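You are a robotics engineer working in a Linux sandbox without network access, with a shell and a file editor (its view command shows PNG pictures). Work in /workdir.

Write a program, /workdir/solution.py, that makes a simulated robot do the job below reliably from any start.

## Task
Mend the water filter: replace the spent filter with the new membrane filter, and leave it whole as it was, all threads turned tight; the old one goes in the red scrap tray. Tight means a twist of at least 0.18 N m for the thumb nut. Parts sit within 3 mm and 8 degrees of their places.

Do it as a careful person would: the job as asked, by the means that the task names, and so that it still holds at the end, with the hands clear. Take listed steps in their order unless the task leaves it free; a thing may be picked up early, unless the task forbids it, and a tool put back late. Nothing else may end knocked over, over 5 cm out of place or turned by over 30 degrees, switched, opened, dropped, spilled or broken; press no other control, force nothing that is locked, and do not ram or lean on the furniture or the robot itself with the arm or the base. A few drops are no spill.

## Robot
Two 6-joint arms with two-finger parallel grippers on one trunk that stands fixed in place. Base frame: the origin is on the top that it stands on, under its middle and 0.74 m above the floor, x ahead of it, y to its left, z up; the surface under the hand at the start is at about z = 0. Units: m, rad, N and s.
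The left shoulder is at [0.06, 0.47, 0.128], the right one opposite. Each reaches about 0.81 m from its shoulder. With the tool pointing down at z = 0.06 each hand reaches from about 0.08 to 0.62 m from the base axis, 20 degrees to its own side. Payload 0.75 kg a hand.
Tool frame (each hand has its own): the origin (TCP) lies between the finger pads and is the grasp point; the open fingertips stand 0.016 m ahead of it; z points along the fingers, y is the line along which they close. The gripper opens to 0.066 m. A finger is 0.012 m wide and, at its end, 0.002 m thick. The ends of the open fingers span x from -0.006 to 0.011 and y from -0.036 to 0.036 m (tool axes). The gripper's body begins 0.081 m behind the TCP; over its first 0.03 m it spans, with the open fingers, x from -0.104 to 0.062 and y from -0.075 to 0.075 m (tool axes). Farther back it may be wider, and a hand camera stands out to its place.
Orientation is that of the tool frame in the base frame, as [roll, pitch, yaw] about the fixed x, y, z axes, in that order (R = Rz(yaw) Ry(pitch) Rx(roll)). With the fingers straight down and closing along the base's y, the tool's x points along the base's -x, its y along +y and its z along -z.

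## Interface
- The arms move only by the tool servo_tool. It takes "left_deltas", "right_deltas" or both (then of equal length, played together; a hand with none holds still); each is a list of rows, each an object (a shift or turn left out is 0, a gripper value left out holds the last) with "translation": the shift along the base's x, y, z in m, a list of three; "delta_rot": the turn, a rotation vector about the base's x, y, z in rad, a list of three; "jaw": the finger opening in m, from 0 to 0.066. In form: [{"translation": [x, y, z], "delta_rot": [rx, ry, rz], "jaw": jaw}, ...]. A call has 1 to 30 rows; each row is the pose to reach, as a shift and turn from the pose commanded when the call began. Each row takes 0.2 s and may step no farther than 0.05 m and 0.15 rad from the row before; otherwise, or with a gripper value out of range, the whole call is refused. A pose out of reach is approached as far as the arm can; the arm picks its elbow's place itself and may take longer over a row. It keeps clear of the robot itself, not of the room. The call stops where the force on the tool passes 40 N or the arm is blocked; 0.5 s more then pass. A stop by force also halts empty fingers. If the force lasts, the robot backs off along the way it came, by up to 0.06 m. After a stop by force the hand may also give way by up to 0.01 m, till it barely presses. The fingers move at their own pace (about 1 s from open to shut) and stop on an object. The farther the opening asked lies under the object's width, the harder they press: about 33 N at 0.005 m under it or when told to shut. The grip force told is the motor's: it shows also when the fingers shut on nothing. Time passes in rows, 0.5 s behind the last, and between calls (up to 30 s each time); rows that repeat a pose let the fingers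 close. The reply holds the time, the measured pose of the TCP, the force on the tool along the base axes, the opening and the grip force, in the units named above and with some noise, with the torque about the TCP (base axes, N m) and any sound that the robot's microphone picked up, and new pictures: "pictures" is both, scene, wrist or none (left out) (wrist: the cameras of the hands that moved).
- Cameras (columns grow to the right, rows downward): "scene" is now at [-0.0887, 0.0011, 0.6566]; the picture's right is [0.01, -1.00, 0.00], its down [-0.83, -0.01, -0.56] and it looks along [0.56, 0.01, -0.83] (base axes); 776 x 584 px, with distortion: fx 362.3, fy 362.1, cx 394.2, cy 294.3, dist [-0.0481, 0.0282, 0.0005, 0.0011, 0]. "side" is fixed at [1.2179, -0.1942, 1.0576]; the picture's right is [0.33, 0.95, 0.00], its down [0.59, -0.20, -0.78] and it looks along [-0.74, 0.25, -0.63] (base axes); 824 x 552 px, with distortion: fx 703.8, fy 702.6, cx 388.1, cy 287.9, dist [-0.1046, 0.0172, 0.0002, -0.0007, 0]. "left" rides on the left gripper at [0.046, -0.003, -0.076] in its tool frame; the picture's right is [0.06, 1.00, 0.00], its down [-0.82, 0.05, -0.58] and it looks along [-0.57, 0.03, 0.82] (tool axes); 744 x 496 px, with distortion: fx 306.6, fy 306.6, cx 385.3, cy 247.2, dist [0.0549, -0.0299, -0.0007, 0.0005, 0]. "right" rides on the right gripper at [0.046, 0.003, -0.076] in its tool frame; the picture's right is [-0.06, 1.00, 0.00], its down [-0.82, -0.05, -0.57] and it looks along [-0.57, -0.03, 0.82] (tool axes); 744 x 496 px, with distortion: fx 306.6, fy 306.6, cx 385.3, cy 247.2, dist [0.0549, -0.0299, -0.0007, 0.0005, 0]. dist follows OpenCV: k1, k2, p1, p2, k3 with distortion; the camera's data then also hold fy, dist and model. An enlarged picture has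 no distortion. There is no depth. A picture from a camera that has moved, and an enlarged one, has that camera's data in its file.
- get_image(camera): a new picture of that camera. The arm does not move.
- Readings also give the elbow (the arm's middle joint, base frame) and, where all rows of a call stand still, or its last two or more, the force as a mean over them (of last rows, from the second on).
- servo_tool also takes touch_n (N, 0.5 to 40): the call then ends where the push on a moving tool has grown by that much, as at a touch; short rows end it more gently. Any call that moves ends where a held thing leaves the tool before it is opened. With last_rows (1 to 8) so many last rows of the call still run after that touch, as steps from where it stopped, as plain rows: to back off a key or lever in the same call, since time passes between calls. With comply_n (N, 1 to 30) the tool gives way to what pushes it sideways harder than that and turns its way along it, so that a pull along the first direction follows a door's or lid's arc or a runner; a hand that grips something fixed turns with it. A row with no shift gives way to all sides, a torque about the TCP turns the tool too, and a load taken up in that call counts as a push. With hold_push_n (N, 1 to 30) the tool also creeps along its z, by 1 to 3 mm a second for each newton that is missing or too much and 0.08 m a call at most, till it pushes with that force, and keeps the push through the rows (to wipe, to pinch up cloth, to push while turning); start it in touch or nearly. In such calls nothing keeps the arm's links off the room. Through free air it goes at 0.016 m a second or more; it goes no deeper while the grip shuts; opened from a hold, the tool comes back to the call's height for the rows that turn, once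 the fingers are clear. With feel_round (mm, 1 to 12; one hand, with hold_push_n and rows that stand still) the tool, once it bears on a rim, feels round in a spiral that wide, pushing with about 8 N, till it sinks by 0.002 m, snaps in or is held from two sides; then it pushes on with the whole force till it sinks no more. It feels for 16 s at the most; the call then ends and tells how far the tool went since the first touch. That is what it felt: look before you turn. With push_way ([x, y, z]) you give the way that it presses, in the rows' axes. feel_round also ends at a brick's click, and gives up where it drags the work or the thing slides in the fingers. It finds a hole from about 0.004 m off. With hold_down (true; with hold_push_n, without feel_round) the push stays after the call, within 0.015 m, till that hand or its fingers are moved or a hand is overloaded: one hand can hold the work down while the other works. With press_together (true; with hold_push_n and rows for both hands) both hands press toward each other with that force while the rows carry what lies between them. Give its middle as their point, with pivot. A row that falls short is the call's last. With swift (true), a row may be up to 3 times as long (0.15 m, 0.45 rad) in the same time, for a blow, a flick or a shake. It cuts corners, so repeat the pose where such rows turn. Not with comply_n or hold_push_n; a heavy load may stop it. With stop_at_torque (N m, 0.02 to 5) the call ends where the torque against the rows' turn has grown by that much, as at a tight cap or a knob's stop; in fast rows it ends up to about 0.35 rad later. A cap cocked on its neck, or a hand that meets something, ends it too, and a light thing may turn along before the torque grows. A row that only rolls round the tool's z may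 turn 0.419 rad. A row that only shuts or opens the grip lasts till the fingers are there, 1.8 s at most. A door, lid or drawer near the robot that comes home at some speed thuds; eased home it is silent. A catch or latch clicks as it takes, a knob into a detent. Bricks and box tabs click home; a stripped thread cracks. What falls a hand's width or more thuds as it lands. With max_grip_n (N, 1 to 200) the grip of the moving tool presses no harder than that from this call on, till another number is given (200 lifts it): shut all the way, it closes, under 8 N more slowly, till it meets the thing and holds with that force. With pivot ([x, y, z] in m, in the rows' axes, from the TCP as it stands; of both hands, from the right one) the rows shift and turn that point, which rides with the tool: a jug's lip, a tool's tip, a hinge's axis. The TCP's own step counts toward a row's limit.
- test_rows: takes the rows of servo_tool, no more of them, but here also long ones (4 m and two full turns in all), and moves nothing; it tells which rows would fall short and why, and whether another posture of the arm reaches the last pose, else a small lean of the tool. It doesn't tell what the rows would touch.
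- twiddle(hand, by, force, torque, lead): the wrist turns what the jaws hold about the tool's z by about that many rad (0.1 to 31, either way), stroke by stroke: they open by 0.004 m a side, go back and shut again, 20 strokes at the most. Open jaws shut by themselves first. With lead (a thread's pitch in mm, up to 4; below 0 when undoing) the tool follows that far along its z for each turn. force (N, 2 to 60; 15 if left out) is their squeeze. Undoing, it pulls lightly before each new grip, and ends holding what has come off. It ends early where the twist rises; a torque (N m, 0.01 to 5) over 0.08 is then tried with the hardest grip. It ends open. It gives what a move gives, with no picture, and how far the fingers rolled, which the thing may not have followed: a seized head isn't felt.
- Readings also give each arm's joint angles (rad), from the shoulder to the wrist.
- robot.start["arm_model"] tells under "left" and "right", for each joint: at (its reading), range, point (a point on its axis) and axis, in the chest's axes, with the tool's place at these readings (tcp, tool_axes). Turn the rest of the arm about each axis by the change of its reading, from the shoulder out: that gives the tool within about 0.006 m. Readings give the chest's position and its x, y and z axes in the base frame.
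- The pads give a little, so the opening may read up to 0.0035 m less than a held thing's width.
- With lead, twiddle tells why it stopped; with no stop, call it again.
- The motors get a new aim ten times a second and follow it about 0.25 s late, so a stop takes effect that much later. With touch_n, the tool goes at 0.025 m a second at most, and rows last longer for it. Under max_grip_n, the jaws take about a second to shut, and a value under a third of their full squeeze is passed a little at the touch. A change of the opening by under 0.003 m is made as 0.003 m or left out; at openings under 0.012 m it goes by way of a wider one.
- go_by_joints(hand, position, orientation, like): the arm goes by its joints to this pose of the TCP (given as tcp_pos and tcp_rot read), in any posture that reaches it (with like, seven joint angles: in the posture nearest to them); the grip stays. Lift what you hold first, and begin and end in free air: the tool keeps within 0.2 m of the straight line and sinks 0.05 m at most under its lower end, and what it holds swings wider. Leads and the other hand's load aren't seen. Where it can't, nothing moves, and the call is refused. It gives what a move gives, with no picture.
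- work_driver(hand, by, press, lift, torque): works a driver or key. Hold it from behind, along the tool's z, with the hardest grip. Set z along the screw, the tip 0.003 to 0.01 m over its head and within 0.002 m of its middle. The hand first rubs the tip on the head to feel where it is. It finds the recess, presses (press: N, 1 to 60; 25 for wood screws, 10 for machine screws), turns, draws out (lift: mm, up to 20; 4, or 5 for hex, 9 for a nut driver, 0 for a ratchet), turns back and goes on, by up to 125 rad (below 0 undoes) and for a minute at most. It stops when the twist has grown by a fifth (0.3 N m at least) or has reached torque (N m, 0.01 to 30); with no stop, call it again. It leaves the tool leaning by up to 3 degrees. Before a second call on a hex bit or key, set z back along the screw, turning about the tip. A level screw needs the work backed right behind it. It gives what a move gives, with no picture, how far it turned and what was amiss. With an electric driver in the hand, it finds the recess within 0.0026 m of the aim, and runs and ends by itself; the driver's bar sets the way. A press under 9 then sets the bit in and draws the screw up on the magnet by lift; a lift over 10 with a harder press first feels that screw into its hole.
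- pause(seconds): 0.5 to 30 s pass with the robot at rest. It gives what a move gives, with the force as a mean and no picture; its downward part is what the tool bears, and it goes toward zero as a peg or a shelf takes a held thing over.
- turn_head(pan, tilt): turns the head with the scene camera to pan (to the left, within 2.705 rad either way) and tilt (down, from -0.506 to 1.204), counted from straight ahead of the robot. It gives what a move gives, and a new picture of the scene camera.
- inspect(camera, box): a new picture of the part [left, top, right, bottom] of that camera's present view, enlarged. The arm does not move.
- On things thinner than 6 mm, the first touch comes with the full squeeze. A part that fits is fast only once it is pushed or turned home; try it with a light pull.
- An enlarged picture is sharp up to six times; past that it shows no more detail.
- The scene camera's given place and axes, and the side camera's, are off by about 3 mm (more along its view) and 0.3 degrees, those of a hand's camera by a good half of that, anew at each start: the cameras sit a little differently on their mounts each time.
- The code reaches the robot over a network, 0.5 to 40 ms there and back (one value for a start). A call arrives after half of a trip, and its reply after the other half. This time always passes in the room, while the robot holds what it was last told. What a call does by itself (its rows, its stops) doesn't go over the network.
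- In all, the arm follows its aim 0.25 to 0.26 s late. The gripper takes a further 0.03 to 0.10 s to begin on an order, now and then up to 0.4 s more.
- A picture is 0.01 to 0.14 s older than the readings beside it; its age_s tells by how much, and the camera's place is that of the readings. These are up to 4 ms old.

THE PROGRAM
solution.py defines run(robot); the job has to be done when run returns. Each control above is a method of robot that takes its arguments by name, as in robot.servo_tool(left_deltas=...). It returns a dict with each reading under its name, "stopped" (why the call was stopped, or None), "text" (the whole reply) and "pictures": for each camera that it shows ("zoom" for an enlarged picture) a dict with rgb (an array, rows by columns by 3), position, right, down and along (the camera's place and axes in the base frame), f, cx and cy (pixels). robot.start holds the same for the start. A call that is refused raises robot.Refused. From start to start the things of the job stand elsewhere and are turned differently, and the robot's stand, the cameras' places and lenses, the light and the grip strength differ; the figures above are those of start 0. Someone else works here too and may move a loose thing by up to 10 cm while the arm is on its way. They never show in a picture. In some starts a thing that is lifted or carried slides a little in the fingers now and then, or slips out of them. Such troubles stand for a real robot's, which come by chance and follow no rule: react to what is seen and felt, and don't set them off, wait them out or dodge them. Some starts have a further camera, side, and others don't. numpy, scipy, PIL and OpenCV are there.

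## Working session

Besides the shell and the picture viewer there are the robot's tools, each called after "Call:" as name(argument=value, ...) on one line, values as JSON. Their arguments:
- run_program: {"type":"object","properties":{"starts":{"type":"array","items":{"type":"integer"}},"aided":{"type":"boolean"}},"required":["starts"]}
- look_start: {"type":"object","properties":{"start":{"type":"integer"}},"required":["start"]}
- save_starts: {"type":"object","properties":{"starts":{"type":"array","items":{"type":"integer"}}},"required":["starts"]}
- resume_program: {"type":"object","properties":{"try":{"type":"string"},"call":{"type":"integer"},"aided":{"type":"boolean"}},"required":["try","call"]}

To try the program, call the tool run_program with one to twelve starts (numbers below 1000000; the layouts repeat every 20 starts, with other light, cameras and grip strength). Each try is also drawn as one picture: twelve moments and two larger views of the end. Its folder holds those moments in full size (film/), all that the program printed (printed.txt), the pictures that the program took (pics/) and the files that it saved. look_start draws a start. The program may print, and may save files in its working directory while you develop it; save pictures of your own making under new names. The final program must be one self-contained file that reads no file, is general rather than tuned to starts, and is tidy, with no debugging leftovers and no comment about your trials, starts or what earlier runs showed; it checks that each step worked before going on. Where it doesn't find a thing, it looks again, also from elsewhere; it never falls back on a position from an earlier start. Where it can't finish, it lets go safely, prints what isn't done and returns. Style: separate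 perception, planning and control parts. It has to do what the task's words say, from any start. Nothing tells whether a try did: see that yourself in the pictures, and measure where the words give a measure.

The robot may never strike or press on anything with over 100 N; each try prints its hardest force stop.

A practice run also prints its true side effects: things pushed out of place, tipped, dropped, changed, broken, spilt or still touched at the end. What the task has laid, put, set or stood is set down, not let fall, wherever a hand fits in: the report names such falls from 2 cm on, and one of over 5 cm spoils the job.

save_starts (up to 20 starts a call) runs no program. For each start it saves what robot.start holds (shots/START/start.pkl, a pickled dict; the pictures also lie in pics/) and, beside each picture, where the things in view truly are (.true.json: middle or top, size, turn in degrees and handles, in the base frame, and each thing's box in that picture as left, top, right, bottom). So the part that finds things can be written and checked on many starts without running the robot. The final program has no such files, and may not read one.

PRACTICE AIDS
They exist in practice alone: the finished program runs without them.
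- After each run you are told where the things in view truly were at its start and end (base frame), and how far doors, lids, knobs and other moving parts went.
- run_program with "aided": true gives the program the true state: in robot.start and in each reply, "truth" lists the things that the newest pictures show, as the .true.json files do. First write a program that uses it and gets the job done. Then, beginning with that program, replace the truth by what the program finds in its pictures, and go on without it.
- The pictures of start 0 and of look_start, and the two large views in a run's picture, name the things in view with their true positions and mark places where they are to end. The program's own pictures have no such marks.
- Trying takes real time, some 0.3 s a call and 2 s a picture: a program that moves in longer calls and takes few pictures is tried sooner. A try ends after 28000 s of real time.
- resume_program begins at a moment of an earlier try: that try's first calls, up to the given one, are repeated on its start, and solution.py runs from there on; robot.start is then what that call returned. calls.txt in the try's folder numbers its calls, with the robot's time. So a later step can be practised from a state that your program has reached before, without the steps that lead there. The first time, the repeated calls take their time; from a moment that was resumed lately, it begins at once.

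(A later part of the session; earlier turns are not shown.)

```bash
cd /workdir && cat src/c_vision.py src/d_scene.py
```

```text
# ======================================================================================
# Perception: pictures, and fitting the solids' outlines to them
# ======================================================================================

class View:
    """A picture with its lens. Points and rays are in the camera's frame."""

    def __init__(self, picture):
        self.rgb = np.ascontiguousarray(picture["rgb"]).astype(np.float32)
        self.size = np.array(self.rgb.shape[1::-1])
        self.focal = np.array([picture["f"], picture.get("fy") or picture["f"]], float)
        self.centre = np.array([picture["cx"], picture["cy"]], float) - 0.5
        self.bend = np.array(picture["dist"], float) if picture.get("dist") is not None else np.zeros(5)
        axes = np.array([picture["right"], picture["down"], picture["along"]], float).T
        self.told = pose(picture["position"], Rotation.from_matrix(axes).as_matrix())
        self.place = self.told.copy()

    def distorted(self, flat):
        k1, k2, p1, p2, k3 = self.bend
        x, y = flat[..., 0], flat[..., 1]
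        r2 = np.minimum(x * x + y * y, 2.6)
        radial = 1 + r2 * (k1 + r2 * (k2 + r2 * k3))
        return np.stack([x * radial + 2 * p1 * x * y + p2 * (r2 + 2 * x * x),
                         y * radial + p1 * (r2 + 2 * y * y) + 2 * p2 * x * y], axis=-1)

    def project(self, points):
        flat = points[..., :2] / np.maximum(points[..., 2:], 1e-4)
        return self.distorted(flat) * self.focal + self.centre

    def rays(self, pixels):
        bent = (np.asarray(pixels, float) - self.centre) / self.focal
        flat = bent
        for _ in range(6 if self.bend.any() else 0):
            flat = flat + bent - self.distorted(flat)
        return unit(np.concatenate([flat, np.ones_like(flat[..., :1])], axis=-1))

    def pixels_of(self, world_points):
        return self.project(apply(inverse(self.place), world_points))

    def point_at(self, pixel, height):
        ray = self.rays(pixel) @ self.place[:3, :3].T
        return self.place[:3, 3] + ray * ((height - self.place[2, 3]) / ray[..., 2:])

    def contains(self, pixels, margin=3):
        return np.all((pixels > margin) & (pixels < self.size - 1 - margin), axis=-1)

    def colours(self, pixels):
        count = pixels.size // 2
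        sheet = np.resize(np.asarray(pixels, np.float32), (count // 512 + 1, 512, 2))
        found = cv2.remap(self.rgb, sheet, None, cv2.INTER_LINEAR, borderMode=cv2.BORDER_REPLICATE)
        return found.reshape(-1, 3)[:count].reshape(pixels.shape[:-1] + (3,))


def colour_features(rgb):
    """Redness, blueness and brightness, all on a log scale."""
    logs = np.log(np.asarray(rgb, np.float32) + 12)
    return np.stack([logs[..., 0] - logs[..., 1], logs[..., 2] - logs[..., 1], logs.max(-1)], axis=-1)


def likeness(features, material):
    """From 0 to 1: how well colours suit a material (an index, or one index for each colour)."""
    red, blue, red_spread, blue_spread, darkest, brightest = np.moveaxis(MATERIAL_TABLE[material], -1, 0)
    outside = np.maximum(np.maximum(darkest - features[..., 2], features[..., 2] - brightest), 0)
    return np.exp(-0.5 * (((features[..., 0] - red) / red_spread) ** 2
                          + ((features[..., 1] - blue) / blue_spread) ** 2 + (outside / 0.18) ** 2))


def cast(view, bodies, rays):
    """For each ray: the distance to the first solid, its material and the number of its body."""
    depth = np.full(len(rays), np.inf)
    material = np.full(len(rays), MATERIAL["unknown"])
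    owner = np.full(len(rays), -1)
    for number, body in enumerate(bodies):
        camera = inverse(body.place) @ view.place
        eye, local = camera[:3, 3], rays @ camera[:3, :3].T
        for solid in body.solids:
            offset = solid.middle - eye
            near = np.flatnonzero(offset @ offset - np.maximum(local @ offset, 0) ** 2 <= solid.radius ** 2)
            if len(near):
                reach = solid.hit(eye, local[near])
                closer = reach < depth[near]
                near = near[closer]
                depth[near], material[near], owner[near] = reach[closer], MATERIAL[solid.material], number
                if solid.label:
                    height = eye[2] + depth[near] * local[near, 2]
                    material[near[(height > solid.label[0]) & (height < solid.label[1])]] = MATERIAL["unknown"]
    return depth, material, owner


class Outline:
    """The points of the bodies' edges (or of 'only' some) that a view shows between two materials."""

    def __init__(self, view, bodies, spacing=4.0, only=None):
        points, steps, owners, solids = [], [], [], []
        for number, body in enumerate(bodies):
            eye = apply(inverse(body.place), view.place[:3, 3])
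            for index, solid in enumerate(body.solids if only is None or body in only else []):
                local, step = solid.edges(eye)
                points.append(local)
                steps.append(step)
                owners.append(np.full(len(local), number))
                solids.append(np.full(len(local), index))
        self.view, self.bodies = view, bodies
        self.points, self.owner, self.solid = np.vstack(points), np.concatenate(owners), np.concatenate(solids)
        seen = self.in_camera()
        pixels = view.project(seen)
        along = view.project(self.in_camera(self.points + np.vstack(steps))) - pixels
        length = norm(along) * (view.contains(pixels) & (seen[:, 2] > 0.4 * norm(seen)))
        keep = np.flatnonzero(np.diff(np.floor(np.cumsum(length) / spacing), prepend=0) > 0)
        normal = unit(along[keep]) @ np.array([[0, 1], [-1, 0]])
        probes = pixels[keep, None] + normal[:, None] * np.array([-2.4, -0.6, 0, 0.6, 2.4])[:, None]
        depth, material, _ = (a.reshape(-1, 5) for a in cast(view, bodies, view.rays(probes.reshape(-1, 2))))
        clear = ((depth[:, 2] > norm(seen[keep]) - 0.6 * MM) & (material[:, 1] != material[:, 3])
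                 & (material[:, 0] == material[:, 1]) & (material[:, 3] == material[:, 4])
                 & np.all(material != MATERIAL["hidden"], axis=1))
        self.index = keep = keep[clear]
        self.points, self.owner, self.solid = self.points[keep], self.owner[keep], self.solid[keep]
        self.pixels, self.normal, self.sides = pixels[keep], normal[clear], material[clear][:, [0, 4]]

    def in_camera(self, points=None):
        points = self.points if points is None else points
        frames = np.array([inverse(self.view.place) @ body.place for body in self.bodies])[self.owner]
        return np.einsum("nij,nj->ni", frames[:, :3, :3], points) + frames[:, :3, 3]

    def offsets(self):
        """How far each point has moved along its normal since the outline was made, in pixels."""
        return np.sum((self.view.project(self.in_camera()) - self.pixels) * self.normal, axis=1)

    def search(self, reach, keep=3):
        """Finds the likeliest steps of colour across each edge, within so many pixels."""
        pad = 5
        half = int(2 * reach) + pad
        across = np.arange(-half, half + 1) * 0.5
        line = self.pixels[:, None] + self.normal[:, None] * across[:, None]
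        aside = self.normal[:, None, ::-1] * (1, -1)
        profile = sum(self.view.colours(line + k * aside) for k in (-1, 0, 1)) / 3
        slope = norm(profile[:, pad + 1:-pad + 3] + profile[:, pad:-pad + 2]
                     - profile[:, pad - 2:-pad] - profile[:, pad - 3:-pad - 1]) / 2
        before, middle, after = slope[:, :-2], slope[:, 1:-1], slope[:, 2:]
        features = colour_features(profile)
        suits = (np.sqrt(likeness(features[:, 1:-2 * pad + 1], self.sides[:, :1]) + 0.002)
                 * np.sqrt(likeness(features[:, 2 * pad - 1:-1], self.sides[:, 1:]) + 0.002))
        score = suits * middle ** 2 / (middle ** 2 + 18 ** 2)
        score *= (middle >= before) & (middle > after) & self.view.contains(line[:, pad:-pad], 1)
        where = across[pad:-pad] + 0.25 * (before - after) / np.minimum(before - 2 * middle + after, -1e-6)
        best = np.argsort(-score, axis=1)[:, :keep]
        self.found, self.score = np.take_along_axis(where, best, 1), np.take_along_axis(score, best, 1)

    def match(self, blur):
        """For each point the miss to its likeliest step, in pixels, and how sure that is (0 to 1)."""
        miss = self.found - self.offsets()[:, None]
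        weight = self.score / (1 + (miss / (2 * blur)) ** 2) ** 2
        best = np.argmax(weight, axis=1)[:, None]
        return np.take_along_axis(miss, best, 1)[:, 0], np.take_along_axis(weight, best, 1)[:, 0]

    def gradients(self):
        """The points in the world, and the change of their offsets with a shift of them."""
        seen = self.in_camera()
        base = self.view.project(seen)
        slopes = [np.sum((self.view.project(seen + 1e-5 * axis) - base) * self.normal, axis=1) / 1e-5
                  for axis in np.eye(3)]
        return apply(self.view.place, seen), np.array(slopes).T @ self.view.place[:3, :3].T


class Freedom:
    """Views and bodies that may move as one, about a frame, by about 'spread' along and about its axes."""

    def __init__(self, members, frame, spread):
        self.members = members
        self.frame = frame.copy()
        self.spread = np.array(spread, float)
        self.moved = np.zeros(6)
        self.doubt = self.spread.copy()

    def move(self, step):
        after = tidied(self.frame @ pose(step[:3], turn(step[3:])))
        for member in self.members:
            member.place = tidied(after @ inverse(self.frame) @ member.place)
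        self.frame = after
        self.moved += step

    def columns(self, outline, points, slopes):
        sign = np.array([body in self.members for body in outline.bodies], float)[outline.owner]
        sign -= outline.view in self.members
        axes = self.frame[:3, :3]
        return sign[:, None] * np.c_[slopes @ axes, np.cross(points - self.frame[:3, 3], slopes) @ axes]


def sweep(view, bodies, freedom, reach, only=None):
    """Tries many steps within a freedom's spread at once, and makes the one that meets most edges."""
    outline = Outline(view, bodies, 4.0, only)
    if len(outline.points):
        outline.search(reach, keep=4)
        steps = np.random.default_rng(0).normal(size=(1500, 6)) * freedom.spread * np.linspace(0, 1.3, 1500)[:, None]
        offsets = steps @ freedom.columns(outline, *outline.gradients()).T
        met = outline.score / (1 + ((outline.found - offsets[..., None]) / (1 + reach / 12)) ** 2)
        freedom.move(steps[np.argmax(met.max(axis=2).sum(axis=1))])


def fit(sights, freedoms, reaches=(12, 4), only=None):
    """Moves the freedoms till the outlines lie on the edges of the pictures; sights are (view, bodies)."""
    spread = np.concatenate([freedom.spread for freedom in freedoms])
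    outlines = []
    for reach in reaches:
        outlines = [Outline(view, bodies, 4.0 if reach < 6 else 6.0, only) for view, bodies in sights]
        outlines = [outline for outline in outlines if len(outline.points)]
        for outline in outlines:
            outline.search(reach)
        for blur in np.geomspace(reach / 2, max(reach / 10, 0.4), 6):
            moved = np.concatenate([freedom.moved for freedom in freedoms])
            matrix, pull = np.eye(len(spread)), -moved / np.maximum(spread, 1e-12)
            for outline in outlines:
                miss, weight = outline.match(blur)
                points, slopes = outline.gradients()
                rows = np.hstack([freedom.columns(outline, points, slopes) for freedom in freedoms]) * spread
                weighted = rows.T * weight / (3 * blur) ** 2
                matrix += weighted @ rows
                pull += weighted @ miss
            cover = np.linalg.inv(matrix)
            step, doubt = cover @ pull * spread, np.sqrt(np.diag(cover)) * spread
            for number, freedom in enumerate(freedoms):
                freedom.move(step[6 * number:6 * number + 6])
                freedom.doubt = doubt[6 * number:6 * number + 6]
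    return outlines


def agreement(outlines, bodies):
    """The share of the bodies' outline that lies on fitting edges, and the number of such points."""
    hits = [np.zeros(0, bool)]
    for outline in outlines:
        miss, weight = outline.match(0.8)
        mine = np.array([body in bodies for body in outline.bodies])[outline.owner]
        hits.append(((np.abs(miss) < 1.2) & (weight > 0.1))[mine])
    hits = np.concatenate(hits)
    return (float(hits.mean()) if len(hits) else 0.0), int(hits.sum())


def coarse_turn(view, bodies, reach):
    """Turns the view, by up to so many radians, till the colours lie where the bodies put them."""
    grid = np.stack(np.meshgrid(np.arange(6, view.size[0], 12.0), np.arange(6, view.size[1], 12.0)), -1)
    rays = view.rays(grid.reshape(-1, 2))
    _, material, _ = cast(view, bodies, rays)
    known = material > MATERIAL["hidden"]
    rays, material = rays[known], material[known]
    small = cv2.resize(view.rgb, None, fx=0.25, fy=0.25, interpolation=cv2.INTER_AREA)
    features = colour_features(small)
    maps = np.array([likeness(features, m) for m in range(len(MATERIALS))])
    maps = (maps + 0.03) / (maps.mean(axis=(1, 2), keepdims=True) + 0.03)
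    maps = np.log(maps) * (likeness(features, MATERIAL["black"]) < 0.5)
    maps = np.pad(maps, ((0, 0), (1, 1), (1, 1)))
    best, span = np.zeros(3), reach
    while span > 0.25 * DEG:
        steps = np.linspace(-span, span, 7)
        trials = best + np.stack(np.meshgrid(steps, steps, steps), -1).reshape(-1, 3)
        cells = view.project(rays @ Rotation.from_rotvec(trials).as_matrix()) / 4 + 1.125
        columns = np.clip(cells[..., 0].astype(int), 0, maps.shape[2] - 1)
        rows = np.clip(cells[..., 1].astype(int), 0, maps.shape[1] - 1)
        best, span = trials[np.argmax(maps[material, rows, columns].sum(axis=1))], span * 0.4
    view.place = view.place @ pose(rotation=turn(best))


class Evidence:
    """Where a picture shows a material that the known bodies do not account for."""

    CELL = 3

    def __init__(self, view, bodies, material):
        small = cv2.resize(view.rgb, tuple(view.size // self.CELL), interpolation=cv2.INTER_AREA)
        self.view, self.scale = view, view.size / small.shape[1::-1]
        cells = grid(np.arange(small.shape[1]), np.arange(small.shape[0]))
        depth, known, _ = cast(view, bodies, view.rays((cells + 0.5) * self.scale - 0.5))
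        self.depth, known = depth.reshape(small.shape[:2]), known.reshape(small.shape[:2])
        features = colour_features(small)
        self.wanted = np.minimum(3 * likeness(features, MATERIAL[material]), 1)
        self.odds = self.wanted - likeness(features, known) * (known > MATERIAL["hidden"]) * self.wanted

    def score(self, points, normals, size):
        """How well sets of surface points (the last two axes) lie in a patch of that material, about so large."""
        facing = np.sum((self.view.place[:3, 3] - points) * normals, axis=-1) > 0
        seen = apply(inverse(self.view.place), points)
        pixels = self.view.project(seen)
        window = int(3 * size / np.median(norm(seen)) * self.view.focal[0] / self.CELL) + 3
        odds = self.odds - 0.7 * cv2.blur(self.wanted, (window, window))
        column, row = np.moveaxis(np.clip(pixels / self.scale, 0, np.array(odds.shape[::-1]) - 1).astype(int), -1, 0)
        shown = self.view.contains(pixels) & (seen[..., 2] > 0) & (self.depth[row, column] > norm(seen) - 8 * MM)
        return np.sum(odds[row, column] * shown * facing, axis=-1) / (1 + np.sum(facing, axis=-1))


def shown_colours(view, bodies, points):
    """The colour features at points of the bodies' surfaces, and which of them the view shows."""
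    seen = apply(inverse(view.place), points)
    pixels = view.project(seen)
    shown = view.contains(pixels) & (seen[:, 2] > 0) & (cast(view, bodies, unit(seen))[0] > norm(seen) - 2 * MM)
    return colour_features(view.colours(pixels)), shown


# ======================================================================================
# Perception: the scene, with where each thing is believed to be
# ======================================================================================

FITTED, LOOSE, HELD, LOST = "fitted", "loose", "held", "lost"
STANDING = np.eye(4)
SIDES = {"left": 1, "right": -1}

# Where the pads take a part, above its underside, and how wide it is there
Grasp = collections.namedtuple("Grasp", "height width")


class Part(Body):
    """A thing that can move. 'seat' is its place in the rack's frame. 'rests' are the ways it
    can lie on a flat top, each with the turn after which it looks the same (0: any turn).
    'lay_by' is the spot, in the rack's frame, near which it is best put aside."""

    def __init__(self, name, solids, material, rests, seat=None, grasp=None, lay_by=None):
        super().__init__(name, solids)
        self.material, self.rests, self.seat, self.grasp, self.lay_by = material, rests, seat, grasp, lay_by
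        self.state = LOST if seat is None else FITTED
        self.points = self.skin()
        low, high = self.points.min(0), self.points.max(0)
        self.middle, self.size, self.top = (low + high) / 2, float(np.median(high - low)), high[2]
        self.round = rests[0][1] == 0

    @property
    def centre(self):
        return apply(self.place, self.middle)

    @property
    def tilt(self):
        return angle_between(self.place[:3, 2], EZ)

    def stand_in(self, place):
        """A twin of the part at a place where it is going to be."""
        twin = copy.copy(self)
        twin.place = place
        return twin

    def core(self, count=100):
        """Some points just under the surface where that has the part's own colour, and its normals there."""
        points = np.vstack([solid.skin() for solid in self.solids if solid.material == self.material])
        low, high = self.solids[0].label or (np.inf, np.inf)
        points = points[(points[:, 2] < low) | (points[:, 2] > high)]
        points = points[np.random.default_rng(0).permutation(len(points))[:count]]
        body = Body(self.name, self.solids)
        normals = unit(np.array([body.distance(points + MM * axis) - body.distance(points - MM * axis)
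                                 for axis in np.eye(3)]).T)
        return points - 2 * MM * normals, normals


def on_its_side(axis, height):
    return pose((0, 0, height), turn(axis * np.pi / 2))


def new_filter(name, colour, seat=None):
    rests = [(STANDING, 0), (on_its_side(EY, FILTER_RADIUS), 2 * np.pi)]
    return Part(name, filter_solids(colour), colour, rests, seat, Grasp(0.138, 2 * NIPPLE_RADIUS))


def level_freedom(members, position, shift, spin=0.0):
    return Freedom(members, pose(position), [shift, shift, 0, 0, 0, spin])


class Scene:
    def __init__(self):
        self.board = Body("board", board_solids())
        self.rack = Body("rack", rack_solids())
        self.tray = Part("scrap tray", tray_solids(), "red", [(STANDING, np.pi)])
        self.fresh = new_filter("new filter", FRESH)
        self.bar = Part("clamp bar", bar_solids(), "steel", [(STANDING, np.pi)], pose((0, 0, BAR_Z)),
                        Grasp(0.0105, BAR_SIZE[0]), (-0.12, -0.035, 0))
        self.studs, self.nuts, self.links = {}, {}, {}
        for side, sign in SIDES.items():
            self.studs[side] = Part(f"{side} stud", stud_solids(), "screw", [(STANDING, 0)],
                                    pose((0, sign * STUD_Y, BAR_Z)))
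            self.nuts[side] = Part(f"{side} thumb nut", nut_solids(), "black",
                                   [(STANDING, 0), (on_its_side(EY, NUT_RADIUS), np.pi)],
                                   pose((0, sign * STUD_Y, NUT_Z)), Grasp(0.0115, 2 * NUT_RADIUS),
                                   (0.03, sign * 0.41, 0))
            self.links[side] = Part(f"{side} pipe link", link_solids(), "white",
                                    [(STANDING, np.pi), (on_its_side(EY, 0.0125), 2 * np.pi)],
                                    pose((0, sign * PITCH, LINK_Z)), Grasp(0.018, 2 * PIPE_RADIUS),
                                    (-0.13, sign * 0.23 - 0.035, 0))
        self.stock(FITTED_COLOURS)
        self.rack_doubt = 3 * MM
        self.label_votes = np.zeros(180)

    def stock(self, colours):
        self.filters = [new_filter("spent filter" if colour == SPENT else f"{colour} filter", colour,
                                   pose((0, y, FOOT_Z))) for colour, y in zip(colours, SLOT_YS)]
        self.spent = self.filters[colours.index(SPENT)]
        self.fresh.seat = self.spent.seat
        self.parts = [self.tray, self.fresh, self.bar, *self.filters,
                      *self.studs.values(), *self.nuts.values(), *self.links.values()]
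        self.put_rack(self.rack.place)

    def put_rack(self, place):
        self.rack.place = place.copy()
        for part in self.assembly()[1:]:
            part.place = self.seat_of(part)

    def seat_of(self, part):
        return self.rack.place @ part.seat

    def assembly(self):
        return [self.rack] + [part for part in self.parts if part.state == FITTED]

    def bodies(self, without=()):
        things = [self.board, self.rack] + [part for part in self.parts if part.state != LOST]
        return [thing for thing in things if thing not in without]

    def loose(self):
        return [part for part in self.parts if part.state == LOOSE]

    def ring(self):
        return Body("ring", self.board.solids[-1:], self.board.place)

    def in_slots(self):
        """The filters that are in the rack, from left to right."""
        return [self.fresh if part is self.spent and self.fresh.state == FITTED else part for part in self.filters]

    def mat_margin(self, points):
        """How far points lie inside the mat's edge."""
        return np.min(MAT_SIZE / 2 - np.abs(apply(inverse(self.board.place), points)[..., :2]), axis=-1)

    def rack_freedom(self, doubt):
        return level_freedom(self.assembly(), self.rack.place[:3, 3], doubt, doubt / STUD_Y)

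    def survey(self, view):
        """Finds the board and the rack in a picture of the whole table, and tells whether it did."""
        cells = grid(np.arange(0.0, 0.8, 0.004), np.arange(-0.7, 0.7, 0.004), [MAT_TOP]).reshape(350, 200, 3)
        pixels = view.pixels_of(cells)
        blue = (likeness(colour_features(view.colours(pixels)), MATERIAL["mat"]) > 0.1) & view.contains(pixels)
        blue = cv2.morphologyEx(blue.astype(np.uint8), cv2.MORPH_OPEN, np.ones((4, 4)))
        count, labels, sizes, _ = cv2.connectedComponentsWithStats(cv2.dilate(blue, np.ones((5, 5))))
        if count < 2:
            return False
        patch = cells[(labels == 1 + np.argmax(sizes[1:, -1])) & (blue > 0)]
        (x, y), _, angle = cv2.minAreaRect(patch[:, :2].astype(np.float32))
        self.board.place = upright((x, y, 0), wrapped(4 * angle * DEG) / 4)
        camera = Freedom([view], view.place, [3 * MM] * 3 + [0.3 * DEG] * 3)
        fit([(view, [self.board])], [camera, level_freedom([self.board], (x, y, 0), 0.02, 0.05)], (24, 12, 6))
        self.put_rack(self.board.place)
        for doubt, reaches in ((0.03, (24, 12, 6)), (0.005, (6, 3))):
            freedoms = [camera, level_freedom([self.board], (x, y, 0), 0.005, 0.02), self.rack_freedom(doubt)]
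            outlines = fit([(view, self.bodies())], freedoms, reaches)
            self.stock(self.colours_in_rack(view))
        return agreement(outlines, [self.board])[0] > 0.35 and agreement(outlines, self.assembly())[0] > 0.5

    def register(self, view):
        """Corrects the place of a fixed camera by what it shows of the board and the rack."""
        fit([(view, self.bodies())], [Freedom([view], view.place, [3 * MM] * 3 + [0.3 * DEG] * 3)], (12, 6, 3))

    def colours_in_rack(self, view):
        angle, z = grid(np.arange(24) * np.pi / 12, [0.024, 0.030, 0.106, 0.112]).T
        ring = np.c_[FILTER_RADIUS * np.cos(angle), FILTER_RADIUS * np.sin(angle), z]
        suits = []
        for part in self.filters:
            features, shown = shown_colours(view, self.bodies(), apply(part.place, ring))
            suits.append([likeness(features[shown], MATERIAL[colour]).sum() for colour in FITTED_COLOURS])
        return [FITTED_COLOURS[index] for index in linear_sum_assignment(suits, maximize=True)[1]]

    def candidates(self, evidence, part, around, reach, count=5):
        """Resting places of a part, within reach of a point, at which its colour shows; best first."""
        step = max(min(part.size / 5, 0.012), reach / 45)
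        span = np.arange(-reach, reach + step, step)
        spots = grid(around[0] + span, around[1] + span, [0.0])
        spots[:, 2] = MAT_TOP * (self.mat_margin(spots) > 0)
        found = []
        points, normals = part.core()
        for rest, period in part.rests:
            for yaw in np.arange(0, max(period, 0.1), 15 * DEG):
                place = upright((0, 0, 0), yaw) @ rest
                place = shifted(place, -apply(place, part.middle) * (1, 1, 0))
                score = evidence.score(spots[:, None] + apply(place, points), normals @ place[:3, :3].T, part.size)
                for _ in range(3):
                    best = np.argmax(score)
                    found.append((score[best], shifted(place, spots[best]), spots[best], id(rest)))
                    score[norm(spots - spots[best]) < part.size] = -1
        chosen = []
        for trial in sorted(found, key=lambda trial: -trial[0]):
            if trial[0] > 0.04 and all(norm(trial[2] - c[2]) > part.size or trial[3] != c[3] for c in chosen):
                chosen.append(trial)
        return [trial[1] for trial in chosen[:count]]

    def find(self, view, part, around, reach, screens=()):
        """Searches a picture for a loose part, and tells whether it is there."""
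        others = self.bodies([part]) + list(screens)
        best, before = (0.0, None), part.place
        for place in self.candidates(Evidence(view, others, part.material), part, around, reach):
            part.place = place
            scale = view.focal[0] / norm(part.centre - view.place[:3, 3])
            for doubt in (0.012, 0.006):
                freedom = level_freedom([part], part.centre, doubt, 12 * doubt)
                sweep(view, others + [part], freedom, min(2.5 * doubt * scale, 50), [part])
            share, count = agreement(fit([(view, others + [part])], [freedom], (6, 3), [part]), [part])
            if share > 0.45 and count >= 10 and share * count ** 0.3 > best[0]:
                best = (share * count ** 0.3, part.place)
        part.place, part.state = (before, part.state) if best[1] is None else (best[1], LOOSE)
        return best[1] is not None

    def read_label(self, view, screens=()):
        """Adds what a picture shows of the new filter's label, and turns the filter's frame so that
        the label faces its -x. Tells how uncertain that turn still is."""
        angles = np.arange(180) * 2 * DEG
        z, angle = grid(np.linspace(*LABEL_HEIGHTS, 9)[1:-1], angles).T
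        out = np.c_[np.cos(angle), np.sin(angle), 0 * z]
        points = apply(self.fresh.place, out * FILTER_RADIUS + np.outer(z, EZ))
        features, shown = shown_colours(view, self.bodies() + list(screens), points)
        eye = apply(inverse(self.fresh.place), view.place[:3, 3]) * (1, 1, 0)
        facing = np.clip(np.sum(unit(eye - out * FILTER_RADIUS) * out, axis=1) - 0.3, 0, 0.5)
        yellow = np.clip((features[:, 0] - features[:, 1] - 0.25) / 0.3, 0, 1)
        self.label_votes += np.mean(((1 - 2 * yellow) * facing * shown).reshape(180, -1), axis=1)
        label = np.where(np.abs(wrapped(angles - np.pi)) < LABEL_HALF_ANGLE, 1.0, -1.0)
        scores = np.array([np.roll(label, shift) @ self.label_votes for shift in range(180)])
        best = int(np.argmax(scores))
        self.fresh.place = self.fresh.place @ upright((0, 0, 0), angles[best])
        self.label_votes = np.roll(self.label_votes, -best)
        return float(np.abs(wrapped(angles[scores > scores[best] - 0.6] - angles[best])).max())
```

```bash
cd /workdir && cat src/z_dev.py build.sh mock.py relook.py t24.py; ls; ls runs 2>/dev/null; ls ck
```

```text
import pickle, time, os, glob, traceback
def fmt(v,k=1e3): return '['+' '.join('%.1f'%(x*k) for x in np.ravel(v))+']'
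def fpose(e): return fmt(e[:3])+fmt(e[3:],1/DEG)
class Rec:
    def __init__(s, robot):
        s._r=robot; s.start=robot.start; s.Refused=robot.Refused; s.n=0; s.tag=''; s.t0=time.time(); s.clock=robot.start['clock']; s.truth=None
        s._keep('start',{},robot.start)
    def _keep(s,name,kw,r):
        q={k:v for k,v in r.items() if k!='pictures'}
        q['pictures']={c:{k:(v if k!='rgb' else cv2.imencode('.png',v)[1]) for k,v in p.items()} for c,p in (r.get('pictures') or {}).items()}
        with open('log.pkl','ab') as f: pickle.dump((s.n,s.tag,name,kw,q),f)
        s.last=r; s.clock=r.get('clock',s.clock)
        if r.get('pictures'): s.truth=r.get('truth')
    def __getattr__(s,name):
        def call(**kw):
            r=getattr(s._r,name)(**kw); s.n+=1
            s._keep(name,kw,r)
            if r.get('stopped') or r.get('heard'): T('     !!',name,r.get('stopped'),r.get('heard'))
            return r
        return call
REC=None; JOB=None
def T(*a):
    with open('trace.txt','a') as f: print('#%d t%.0f'%(REC.n,REC.clock),*a,file=f)
def state(job):
    S=job.scene
    d=dict(colours=[p.material for p in S.filters],board=S.board.place,rack=S.rack.place,parts={p.name:(p.place,p.state) for p in S.parts},
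           scene={k:v for k,v in vars(S).items() if isinstance(v,(float,int,np.ndarray))},room=[b.place for b in job.bar_room],
           job={k:v for k,v in vars(job).items() if isinstance(v,(float,int,np.ndarray,set))})
    for side,h in job.hands.items():
        plain=lambda o:{k:v for k,v in vars(o).items() if isinstance(v,(float,np.ndarray))}
        d[side]=dict(hand=plain(h),held=h.held and h.held.name,arm=plain(h.arm),chain=plain(h.arm.chain),lag=plain(h.arm.lag))
    return d
def restore(job,d):
    S=job.scene; S.stock(d['colours']); S.board.place=d['board']; S.rack.place=d['rack']; vars(S).update(d['scene']); vars(job).update(d.get('job',{}))
    for p in S.parts: p.place,p.state=d['parts'][p.name]
    job.bar_room=[S.bar.stand_in(p) for p in d['room']]
    for side,h in job.hands.items():
        e=d[side]; h.hold=None; vars(h).update(e['hand']); h.held=([p for p in S.parts if p.name==e['held']]+[None])[0]
        vars(h.arm).update(e['arm']); vars(h.arm.chain).update(e['chain']); vars(h.arm.lag).update(e['lag'])
TRUE={'spent filter':'spent filter','new filter':'new membrane filter','clamp bar':'clamp bar','scrap tray':'red scrap tray','white filter':'sediment filter','blue filter':'carbon filter','green filter':'polishing filter'}
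def vs_truth(part):
    name=TRUE.get(part.name) or part.name.split(' ',1)[1]
    tr=[t for t in REC.truth or [] if t['name']==name]; rk=[t for t in REC.truth or [] if t['name']=='blue kit board']
    if not tr or not rk: return part.name+':-'
    c=part.centre-np.r_[JOB.scene.board.place[:2,3]-rk[0]['centre'][:2],0]
    t=min(tr,key=lambda t:norm(np.array(t['centre'])-c))
    return '%s err%s z%.1f tilt %.1f/%s'%(part.name,fmt(c-t['centre']),part.place[2,3]*1e3,part.tilt/DEG,t['tilt'])+('' if part.round and 'filter' not in name else ' yaw %.1f/%.0f'%(yaw_of(part.place)/DEG,t['yaw']+90))
def hook(cls,name,after):
    f=getattr(cls,name)
    def g(s,*a,**k):
        arm=s.arm if hasattr(s,'arm') else s
        pre=arm.pose if hasattr(arm,'pose') else None
        if name=='locate':
            with open('looks.pkl','ab') as fh: pickle.dump((REC.n,s.side,[p.name for p in (a[1] if len(a)>1 else ())],state(JOB)),fh)
        r=f(s,*a,**k); after(s,a,k,r,pre); return r
    setattr(cls,name,g)
def a_locate(h,a,k,r,pre):
    S=h.scene; parts=list(a[1] if len(a)>1 else ())+[h.held]*(h.held is not None)
    T(h.side[0],'look',r,'%.2f/%d'%agreement(h.outlines,[b for b in S.bodies() if b is not h.held]),'corr',fpose(difference(h.arm.pose,pre)),'|',*['%s %.2f/%d;'%(vs_truth(p),*agreement(h.outlines,[p])) for p in parts],
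      *(['hold',fpose(difference(h.hold,h.hold0))] if h.held and getattr(h,'hold0',None) is not None else []))
def rel(arm): return fmt(arm.pose[:3,3]-JOB.scene.rack.place[:3,3])
def install():
    hook(Hand,'locate',a_locate)
    hook(Arm,'move',lambda s,a,k,r,p:T(s.side[0],'move',rel(s),'miss',fpose(difference(a[0],s.pose))))
    hook(Arm,'settle',lambda s,a,k,r,p:T(s.side[0],'settle',fpose(difference(a[0]@pose(a[1]),p@pose(a[1]))),'->',fpose(difference(a[0]@pose(a[1]),s.pose@pose(a[1])))))
    hook(Arm,'push',lambda s,a,k,r,p:T(s.side[0],'push',a[0][2],'moved',fpose(difference(s.pose,p)),rel(s),'F',s.force,'w',s.width))
    hook(Arm,'grip',lambda s,a,k,r,p:T(s.side[0],'grip',a,'moved',fpose(difference(s.pose,p)),'w',s.width))
    hook(Arm,'roll',lambda s,a,k,r,p:T(s.side[0],'roll %.2f'%a[0],'at %.3f'%s.joints[5],'moved',fmt((s.pose-p)[:3,3]),rel(s),'Tz',s.torque[2],'w',s.width))
    hook(Hand,'go',lambda s,a,k,r,p:T(s.side[0],'go',rel(s.arm),'miss',fpose(difference(a[0],s.arm.pose)),'q',s.arm.joints.round(2),'lean %.0f'%(angle_between(-s.arm.pose[:3,2],EZ)/DEG)))
    hook(Hand,'close_on',lambda s,a,k,r,p:setattr(s,'hold0',s.hold))
def dev_run(robot,until=99):
    global REC,JOB
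    REC=Rec(robot); install(); first=0
    number=int(os.getcwd().split('start')[-1].split('_')[0]); os.makedirs('/workdir/ck',exist_ok=True)
    if robot.start['clock']>0.5:
        cks=[pickle.load(open(f,'rb')) for f in glob.glob(f'/workdir/ck/{number}_*.ck')]
        key=lambda c:abs(c['clock']-robot.start['clock'])+1e3*norm(np.array(c['at'])-np.r_[robot.start['left_tcp_pos'],robot.start['right_tcp_pos']])
        ck=min(cks,key=key); print('resume',ck['step'],ck['n'],key(ck))
        REC.start=pickle.load(open(f'/workdir/ck/{number}.start','rb')); JOB=Job(REC); restore(JOB,ck['state']); first=ck['step']; REC.n=ck['n']
    else:
        pickle.dump(dict(robot.start),open(f'/workdir/ck/{number}.start','wb')); JOB=Job(REC)
    for k,(text,step,args) in list(enumerate(JOB.steps()))[first:until]:
        T('=====',k,text)
        try: step(*args)
        except Exception as e:
            T(traceback.format_exc()); print('FAILED',k,text,repr(e)); break
        r=REC.pause(seconds=0.5)
        pickle.dump(dict(step=k+1,n=REC.n,clock=r['clock'],at=np.r_[r['left_tcp_pos'],r['right_tcp_pos']],state=state(JOB)),open(f'/workdir/ck/{number}_{os.path.basename(os.getcwd())[:3]}_{k+1}.ck','wb'))
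        T('checkpoint',k+1)
    print('calls',REC.n,'clock',REC.clock,'real %.0f'%(time.time()-REC.t0))
#!/bin/bash
# build.sh dev [until] | final
cd /workdir/src; cat a_geom.py b_kit.py c_vision.py d_scene.py e_arm.py f_plan.py g_hand.py h_job.py > ../solution.py
if [ "$1" = dev ]; then cat z_dev.py $3 >> ../solution.py; printf "def run(robot): dev_run(robot,${2:-99})\n" >> ../solution.py; else cat i_run.py >> ../solution.py; fi
python3 -m py_compile ../solution.py
"""A kinematic stand-in robot: catches crashes and planning failures before a real run. No hand pictures."""
import pickle, sys, os, json, numpy as np, shutil
from scipy.spatial.transform import Rotation as Rot
G={'__name__':'sol'}; exec(compile(open('/workdir/solution.py').read(),'solution.py','exec'),G); globals().update({k:v for k,v in G.items() if not k.startswith('__')})
class Mock:
    class Refused(Exception): pass
    def __init__(s,start):
        s.start=pickle.load(open(f'/workdir/shots/{start}/start.pkl','rb'))
        s.K={h:Chain(s.start['arm_model'][h],pose(s.start['chest position']),g) for h,g in SIDES.items()}
        s.q={h:s.K[h].zero.copy() for h in s.K}; s.aim={h:s.q[h].copy() for h in s.K}; s.w={h:.066 for h in s.K}; s.t=0; s.M={}; s.nutz={h:NUT_Z for h in s.K}; s.on={h:True for h in s.K}; s.pics=0
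        for h in s.K: s.M[h]=inverse(s.fk(h,s.q[h]))@View(s.start['pictures'][h]).told
    def fk(s,h,q): return s.K[h].forward(q)[0]
    def reply(s,**k):
        r=dict(stopped=None,text='',clock=s.t,pictures={})
        for h in s.K:
            T=s.fk(h,s.q[h]); q=np.zeros(7); q[JOINTS]=s.q[h]
            r.update({h+'_tcp_pos':list(T[:3,3]),h+'_tcp_rot':list(Rot.from_matrix(T[:3,:3]).as_euler('xyz')),h+'_force':[0,0,0],h+'_torque':[0,0,0],h+'_grip_width':s.w[h],h+'_gripper_force':0.,h+'_joint angles':list(q)})
        r.update(k); return r
    def step(s,h,aim):
        s.aim[h]=aim; free=aim-Lag.SAG*s.K[h].forward(aim)[1][2,:6]; old=s.q[h]
        q=np.clip(old,free-Lag.FRICTION,free+Lag.FRICTION)
        J=G['JOB']; H=J.hands[h]; S=J.scene; stop=None
        if H.held:
            P=s.fk(h,q)@H.hold; part=H.held; near=norm((P-S.seat_of(part))[:2,3])<0.02
            lo,hi=(part.seat[2,3] if near else MAT_TOP+TRAY_FLOOR*(norm((P-S.tray.place)[:2,3])<.05)),9
            if part in S.nuts.values() and near:
                if not s.on[h] and P[2,3]<STUD_TOP: s.on[h]=True; s.nutz[h]=NUT_Z+.003
                if s.on[h]:
                    d=s.K[h].sign*(q[5]-old[5])*THREAD_LEAD/2/np.pi
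                    if s.nutz[h]+d<NUT_Z-1e-9 and d<0: q[5]=old[5]+(q[5]-old[5])*(NUT_Z-s.nutz[h])/d; stop='torque'; d=NUT_Z-s.nutz[h]
                    s.nutz[h]+=d; lo=hi=s.nutz[h]
                    if lo>NUT_Z+.0035: s.on[h]=False; hi=9
            z=np.clip(P[2,3],lo,hi)
            if z!=P[2,3]:
                q=q.copy()
                if abs((s.fk(h,old)@H.hold)[2,3]-z)<3e-4: q[:5]=old[:5]; P=s.fk(h,q)@H.hold
                q[1]+=(z-P[2,3])/s.K[h].forward(q)[1][2,1]
        s.q[h]=q; return stop
    def servo_tool(s,**kw):
        stop=None
        for h in s.K:
            rows=kw.get(h+'_deltas')
            if not rows: continue
            assert len(rows)<=30
            T0=s.fk(h,s.aim[h]); P=T0
            for row in rows:
                T=nudged(T0,np.r_[row.get('translation',[0,0,0]),row.get('delta_rot',[0,0,0])])
                v=turn_vector(P[:3,:3].T@T[:3,:3]); assert norm((T-P)[:3,3])<=.05 and norm(v)<=(.419 if norm(v[:2])<.003 else .15),v
                st=s.step(h,s.K[h].solve(T,s.aim[h])); P=T; s.t+=.2
                if 'jaw' in row:
                    s.t+=.8; s.w[h]=row['jaw']
                    if row['jaw']<.005:
                        J=G['JOB']; c=[p for p in J.scene.parts if p.grasp and p.state!='lost' and norm(apply(p.place,EZ*p.grasp.height)-apply(s.fk(h,s.q[h]),PAD))<.012]
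                        s.w[h]=(J.hands[h].held or c[0]).grasp.width-.002
                if st and 'stop_at_torque' in kw: stop=st; s.aim[h]=s.q[h]; break
        s.t+=.5
        return s.reply(stopped=stop)
    def pic(s,camera):
        p=dict(s.start['pictures'][camera]); s.pics+=1
        if camera in s.K:
            T=s.fk(camera,s.q[camera])@s.M[camera]; p.update(position=T[:3,3],right=T[:3,0],down=T[:3,1],along=T[:3,2])
        return p
    def get_image(s,camera): return dict(stopped=None,text='',pictures={camera:s.pic(camera)})
    def inspect(s,camera,box): return dict(stopped=None,text='',pictures={'zoom':s.pic(camera)})
    def go_by_joints(s,hand,position,orientation,like=None):
        s.step(hand,s.K[hand].solve(pose(position,Rot.from_euler('xyz',orientation).as_matrix()),s.q[hand])); return s.reply()
    def turn_head(s,**kw): return dict(s.reply(),pictures={'scene':s.pic('scene')})
    def pause(s,**kw): return s.reply()
def locate(h,view,parts=()):
    h.view,h.fingers=view,Body('fingers',finger_solids(h.arm.width)); h.ride(h.arm.pose); return True
Hand.locate=locate; Hand.sees=lambda h,p:True
class NoPng:
    def __getattr__(s,k): return (lambda *a:(0,None)) if k=='imencode' else getattr(cv2,k)
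G['cv2']=NoPng()
for n in sys.argv[1:]:
    d='/tmp/mock_start%d'%(900000+int(n)); shutil.rmtree(d,ignore_errors=True); os.makedirs(d); os.chdir(d)
    m=Mock(int(n)); G['run'](m); G['install']=lambda:None; print(n,'pictures',m.pics,flush=True)
os.system('rm -f /workdir/ck/9000*')
"""relook.py RUN N [N...]: redo the logged looks with the present code and draw them"""
import sys,os,pickle,glob
import numpy as np
from PIL import Image
np.set_printoptions(precision=2,suppress=True,linewidth=200)
src=''.join(open(f'/workdir/src/{f}.py').read() for f in 'a_geom b_kit c_vision d_scene e_arm f_plan g_hand h_job z_dev'.split())
exec(compile(src,'src','exec'))
D={}; exec(open('/workdir/dev.py').read(),D); loadlog,pic,tile=D['loadlog'],D['pic'],D['tile']
D.update({k:v for k,v in globals().items() if k in('Outline','cast','apply','inverse')}); draw=D['draw']
class Fake:
    Refused=Exception
    def __init__(s,L):
        s.start=dict(L[0][4]); s.start['pictures']={c:pic(L[0][4],c) for c in L[0][4]['pictures']}
def looks(run):
    out={}
    with open(sorted(glob.glob(f'/workdir/runs/{run}*/looks.pkl'))[0],'rb') as f:
        while True:
            try: l=pickle.load(f); out[l[0]]=l
            except EOFError: return out
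def setup(run):
    L=loadlog(run); number=run.split('start')[1].split('_')[0]
    F=Fake(L)
    if 'arm_model' not in F.start or F.start['clock']>0.5: F.start=pickle.load(open(f'/workdir/ck/{number}.start','rb'))
    return {l[0]:l for l in L},looks(run),F
def prepare(ctx,n):
    L,K,F=ctx; _,side,names,st=K[n]; job=Job(F); restore(job,st); h=job.hands[side]
    return job,h,View(pic(L[n][4])),[p for p in job.scene.parts if p.name in names]
if __name__=='__main__':
    ctx=setup(sys.argv[1]); ims=[]
    for n in map(int,sys.argv[2:]):
        job,h,view,parts=prepare(ctx,n); pre=h.arm.pose
        ok=h.locate(view,parts); print(n,ok,fpose(difference(h.arm.pose,pre)),[(b.name,)+agreement(h.outlines,[b]) for b in job.scene.bodies() if agreement(h.outlines,[b])[1]])
        ims.append(draw(view,job.scene.bodies()+[h.fingers],scale=1))
    tile(ims,min(2,len(ims)),'/workdir/v/relook.png')
from dev import *
for f in ('e_arm',): exec(open(f'/workdir/src/{f}.py').read())
exec(open('t16.py').read().split("if __name__")[0].replace('from dev import *',''))
fmt=lambda v,k=1e3:'['+' '.join('%5.1f'%(x*k) for x in np.ravel(v))+']'
for d in series(sys.argv[1]):
    if int(sys.argv[2])<=d['n']<=int(sys.argv[3]):
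        a=d['aims'][-1]; lag=a-d['q1']-Lag.SAG*d['lever']
        print('%3d %s rows %2d w%.3f'%(d['n'],d['h'][0],len(d['aims'])-1,d['w']),'dq',fmt((d['q1']-d['q0'])[:5]),'lag',fmt(lag),'tau/K',fmt(-d['tau']/STIFFNESS),'STOP' if d['stopped'] else '')
__pycache__
ba.py
build.sh
ck
dev.py
kin0.py
mock.py
mont.py
pics
plot.py
relook.py
runs
shots
solution.py
src
src_old
start0
t1.py
t10.py
t11.py
t12.py
t13.py
t14.py
t15.py
t16.py
t17.py
t18.py
t19.py
t2.py
t20.py
t21.py
t22.py
t23.py
t24.py
t25.py
t26.py
t27.py
t28.py
t3.py
t4.py
t5.py
t6.py
t7.py
t8.py
t9.py
v
002_start0
003_start0
004_start0
004_start1
004_start4
005_start0
005_start1
005_start4
006_start0
006_start1
006_start2
006_start3
007_start0
007_start1
007_start4
007_start8
008_start0
008_start1
008_start11
008_start16
008_start2
008_start4
008_start5
008_start8
0.start
0_008_1.ck
0_008_2.ck
0_008_3.ck
0_008_4.ck
0_008_5.ck
0_008_6.ck
1.start
11.start
11_008_1.ck
11_008_2.ck
11_008_3.ck
11_008_4.ck
11_008_5.ck
11_008_6.ck
11_008_7.ck
11_008_8.ck
11_008_9.ck
16.start
16_008_1.ck
16_008_2.ck
16_008_3.ck
16_008_4.ck
16_008_5.ck
1_008_1.ck
1_008_2.ck
1_008_3.ck
1_008_4.ck
1_008_5.ck
1_008_6.ck
1_008_7.ck
1_008_8.ck
1_008_9.ck
2.start
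2_008_1.ck
2_008_2.ck
4.start
4_008_1.ck
4_008_10.ck
4_008_2.ck
4_008_3.ck
4_008_4.ck
4_008_5.ck
4_008_6.ck
4_008_7.ck
4_008_8.ck
4_008_9.ck
5.start
5_008_1.ck
5_008_10.ck
5_008_2.ck
5_008_3.ck
5_008_4.ck
5_008_5.ck
5_008_6.ck
5_008_7.ck
5_008_8.ck
5_008_9.ck
8.start
8_008_1.ck
8_008_2.ck
8_008_3.ck
8_008_4.ck
8_008_5.ck
8_008_6.ck
8_008_7.ck
8_008_8.ck
8_008_9.ck
```

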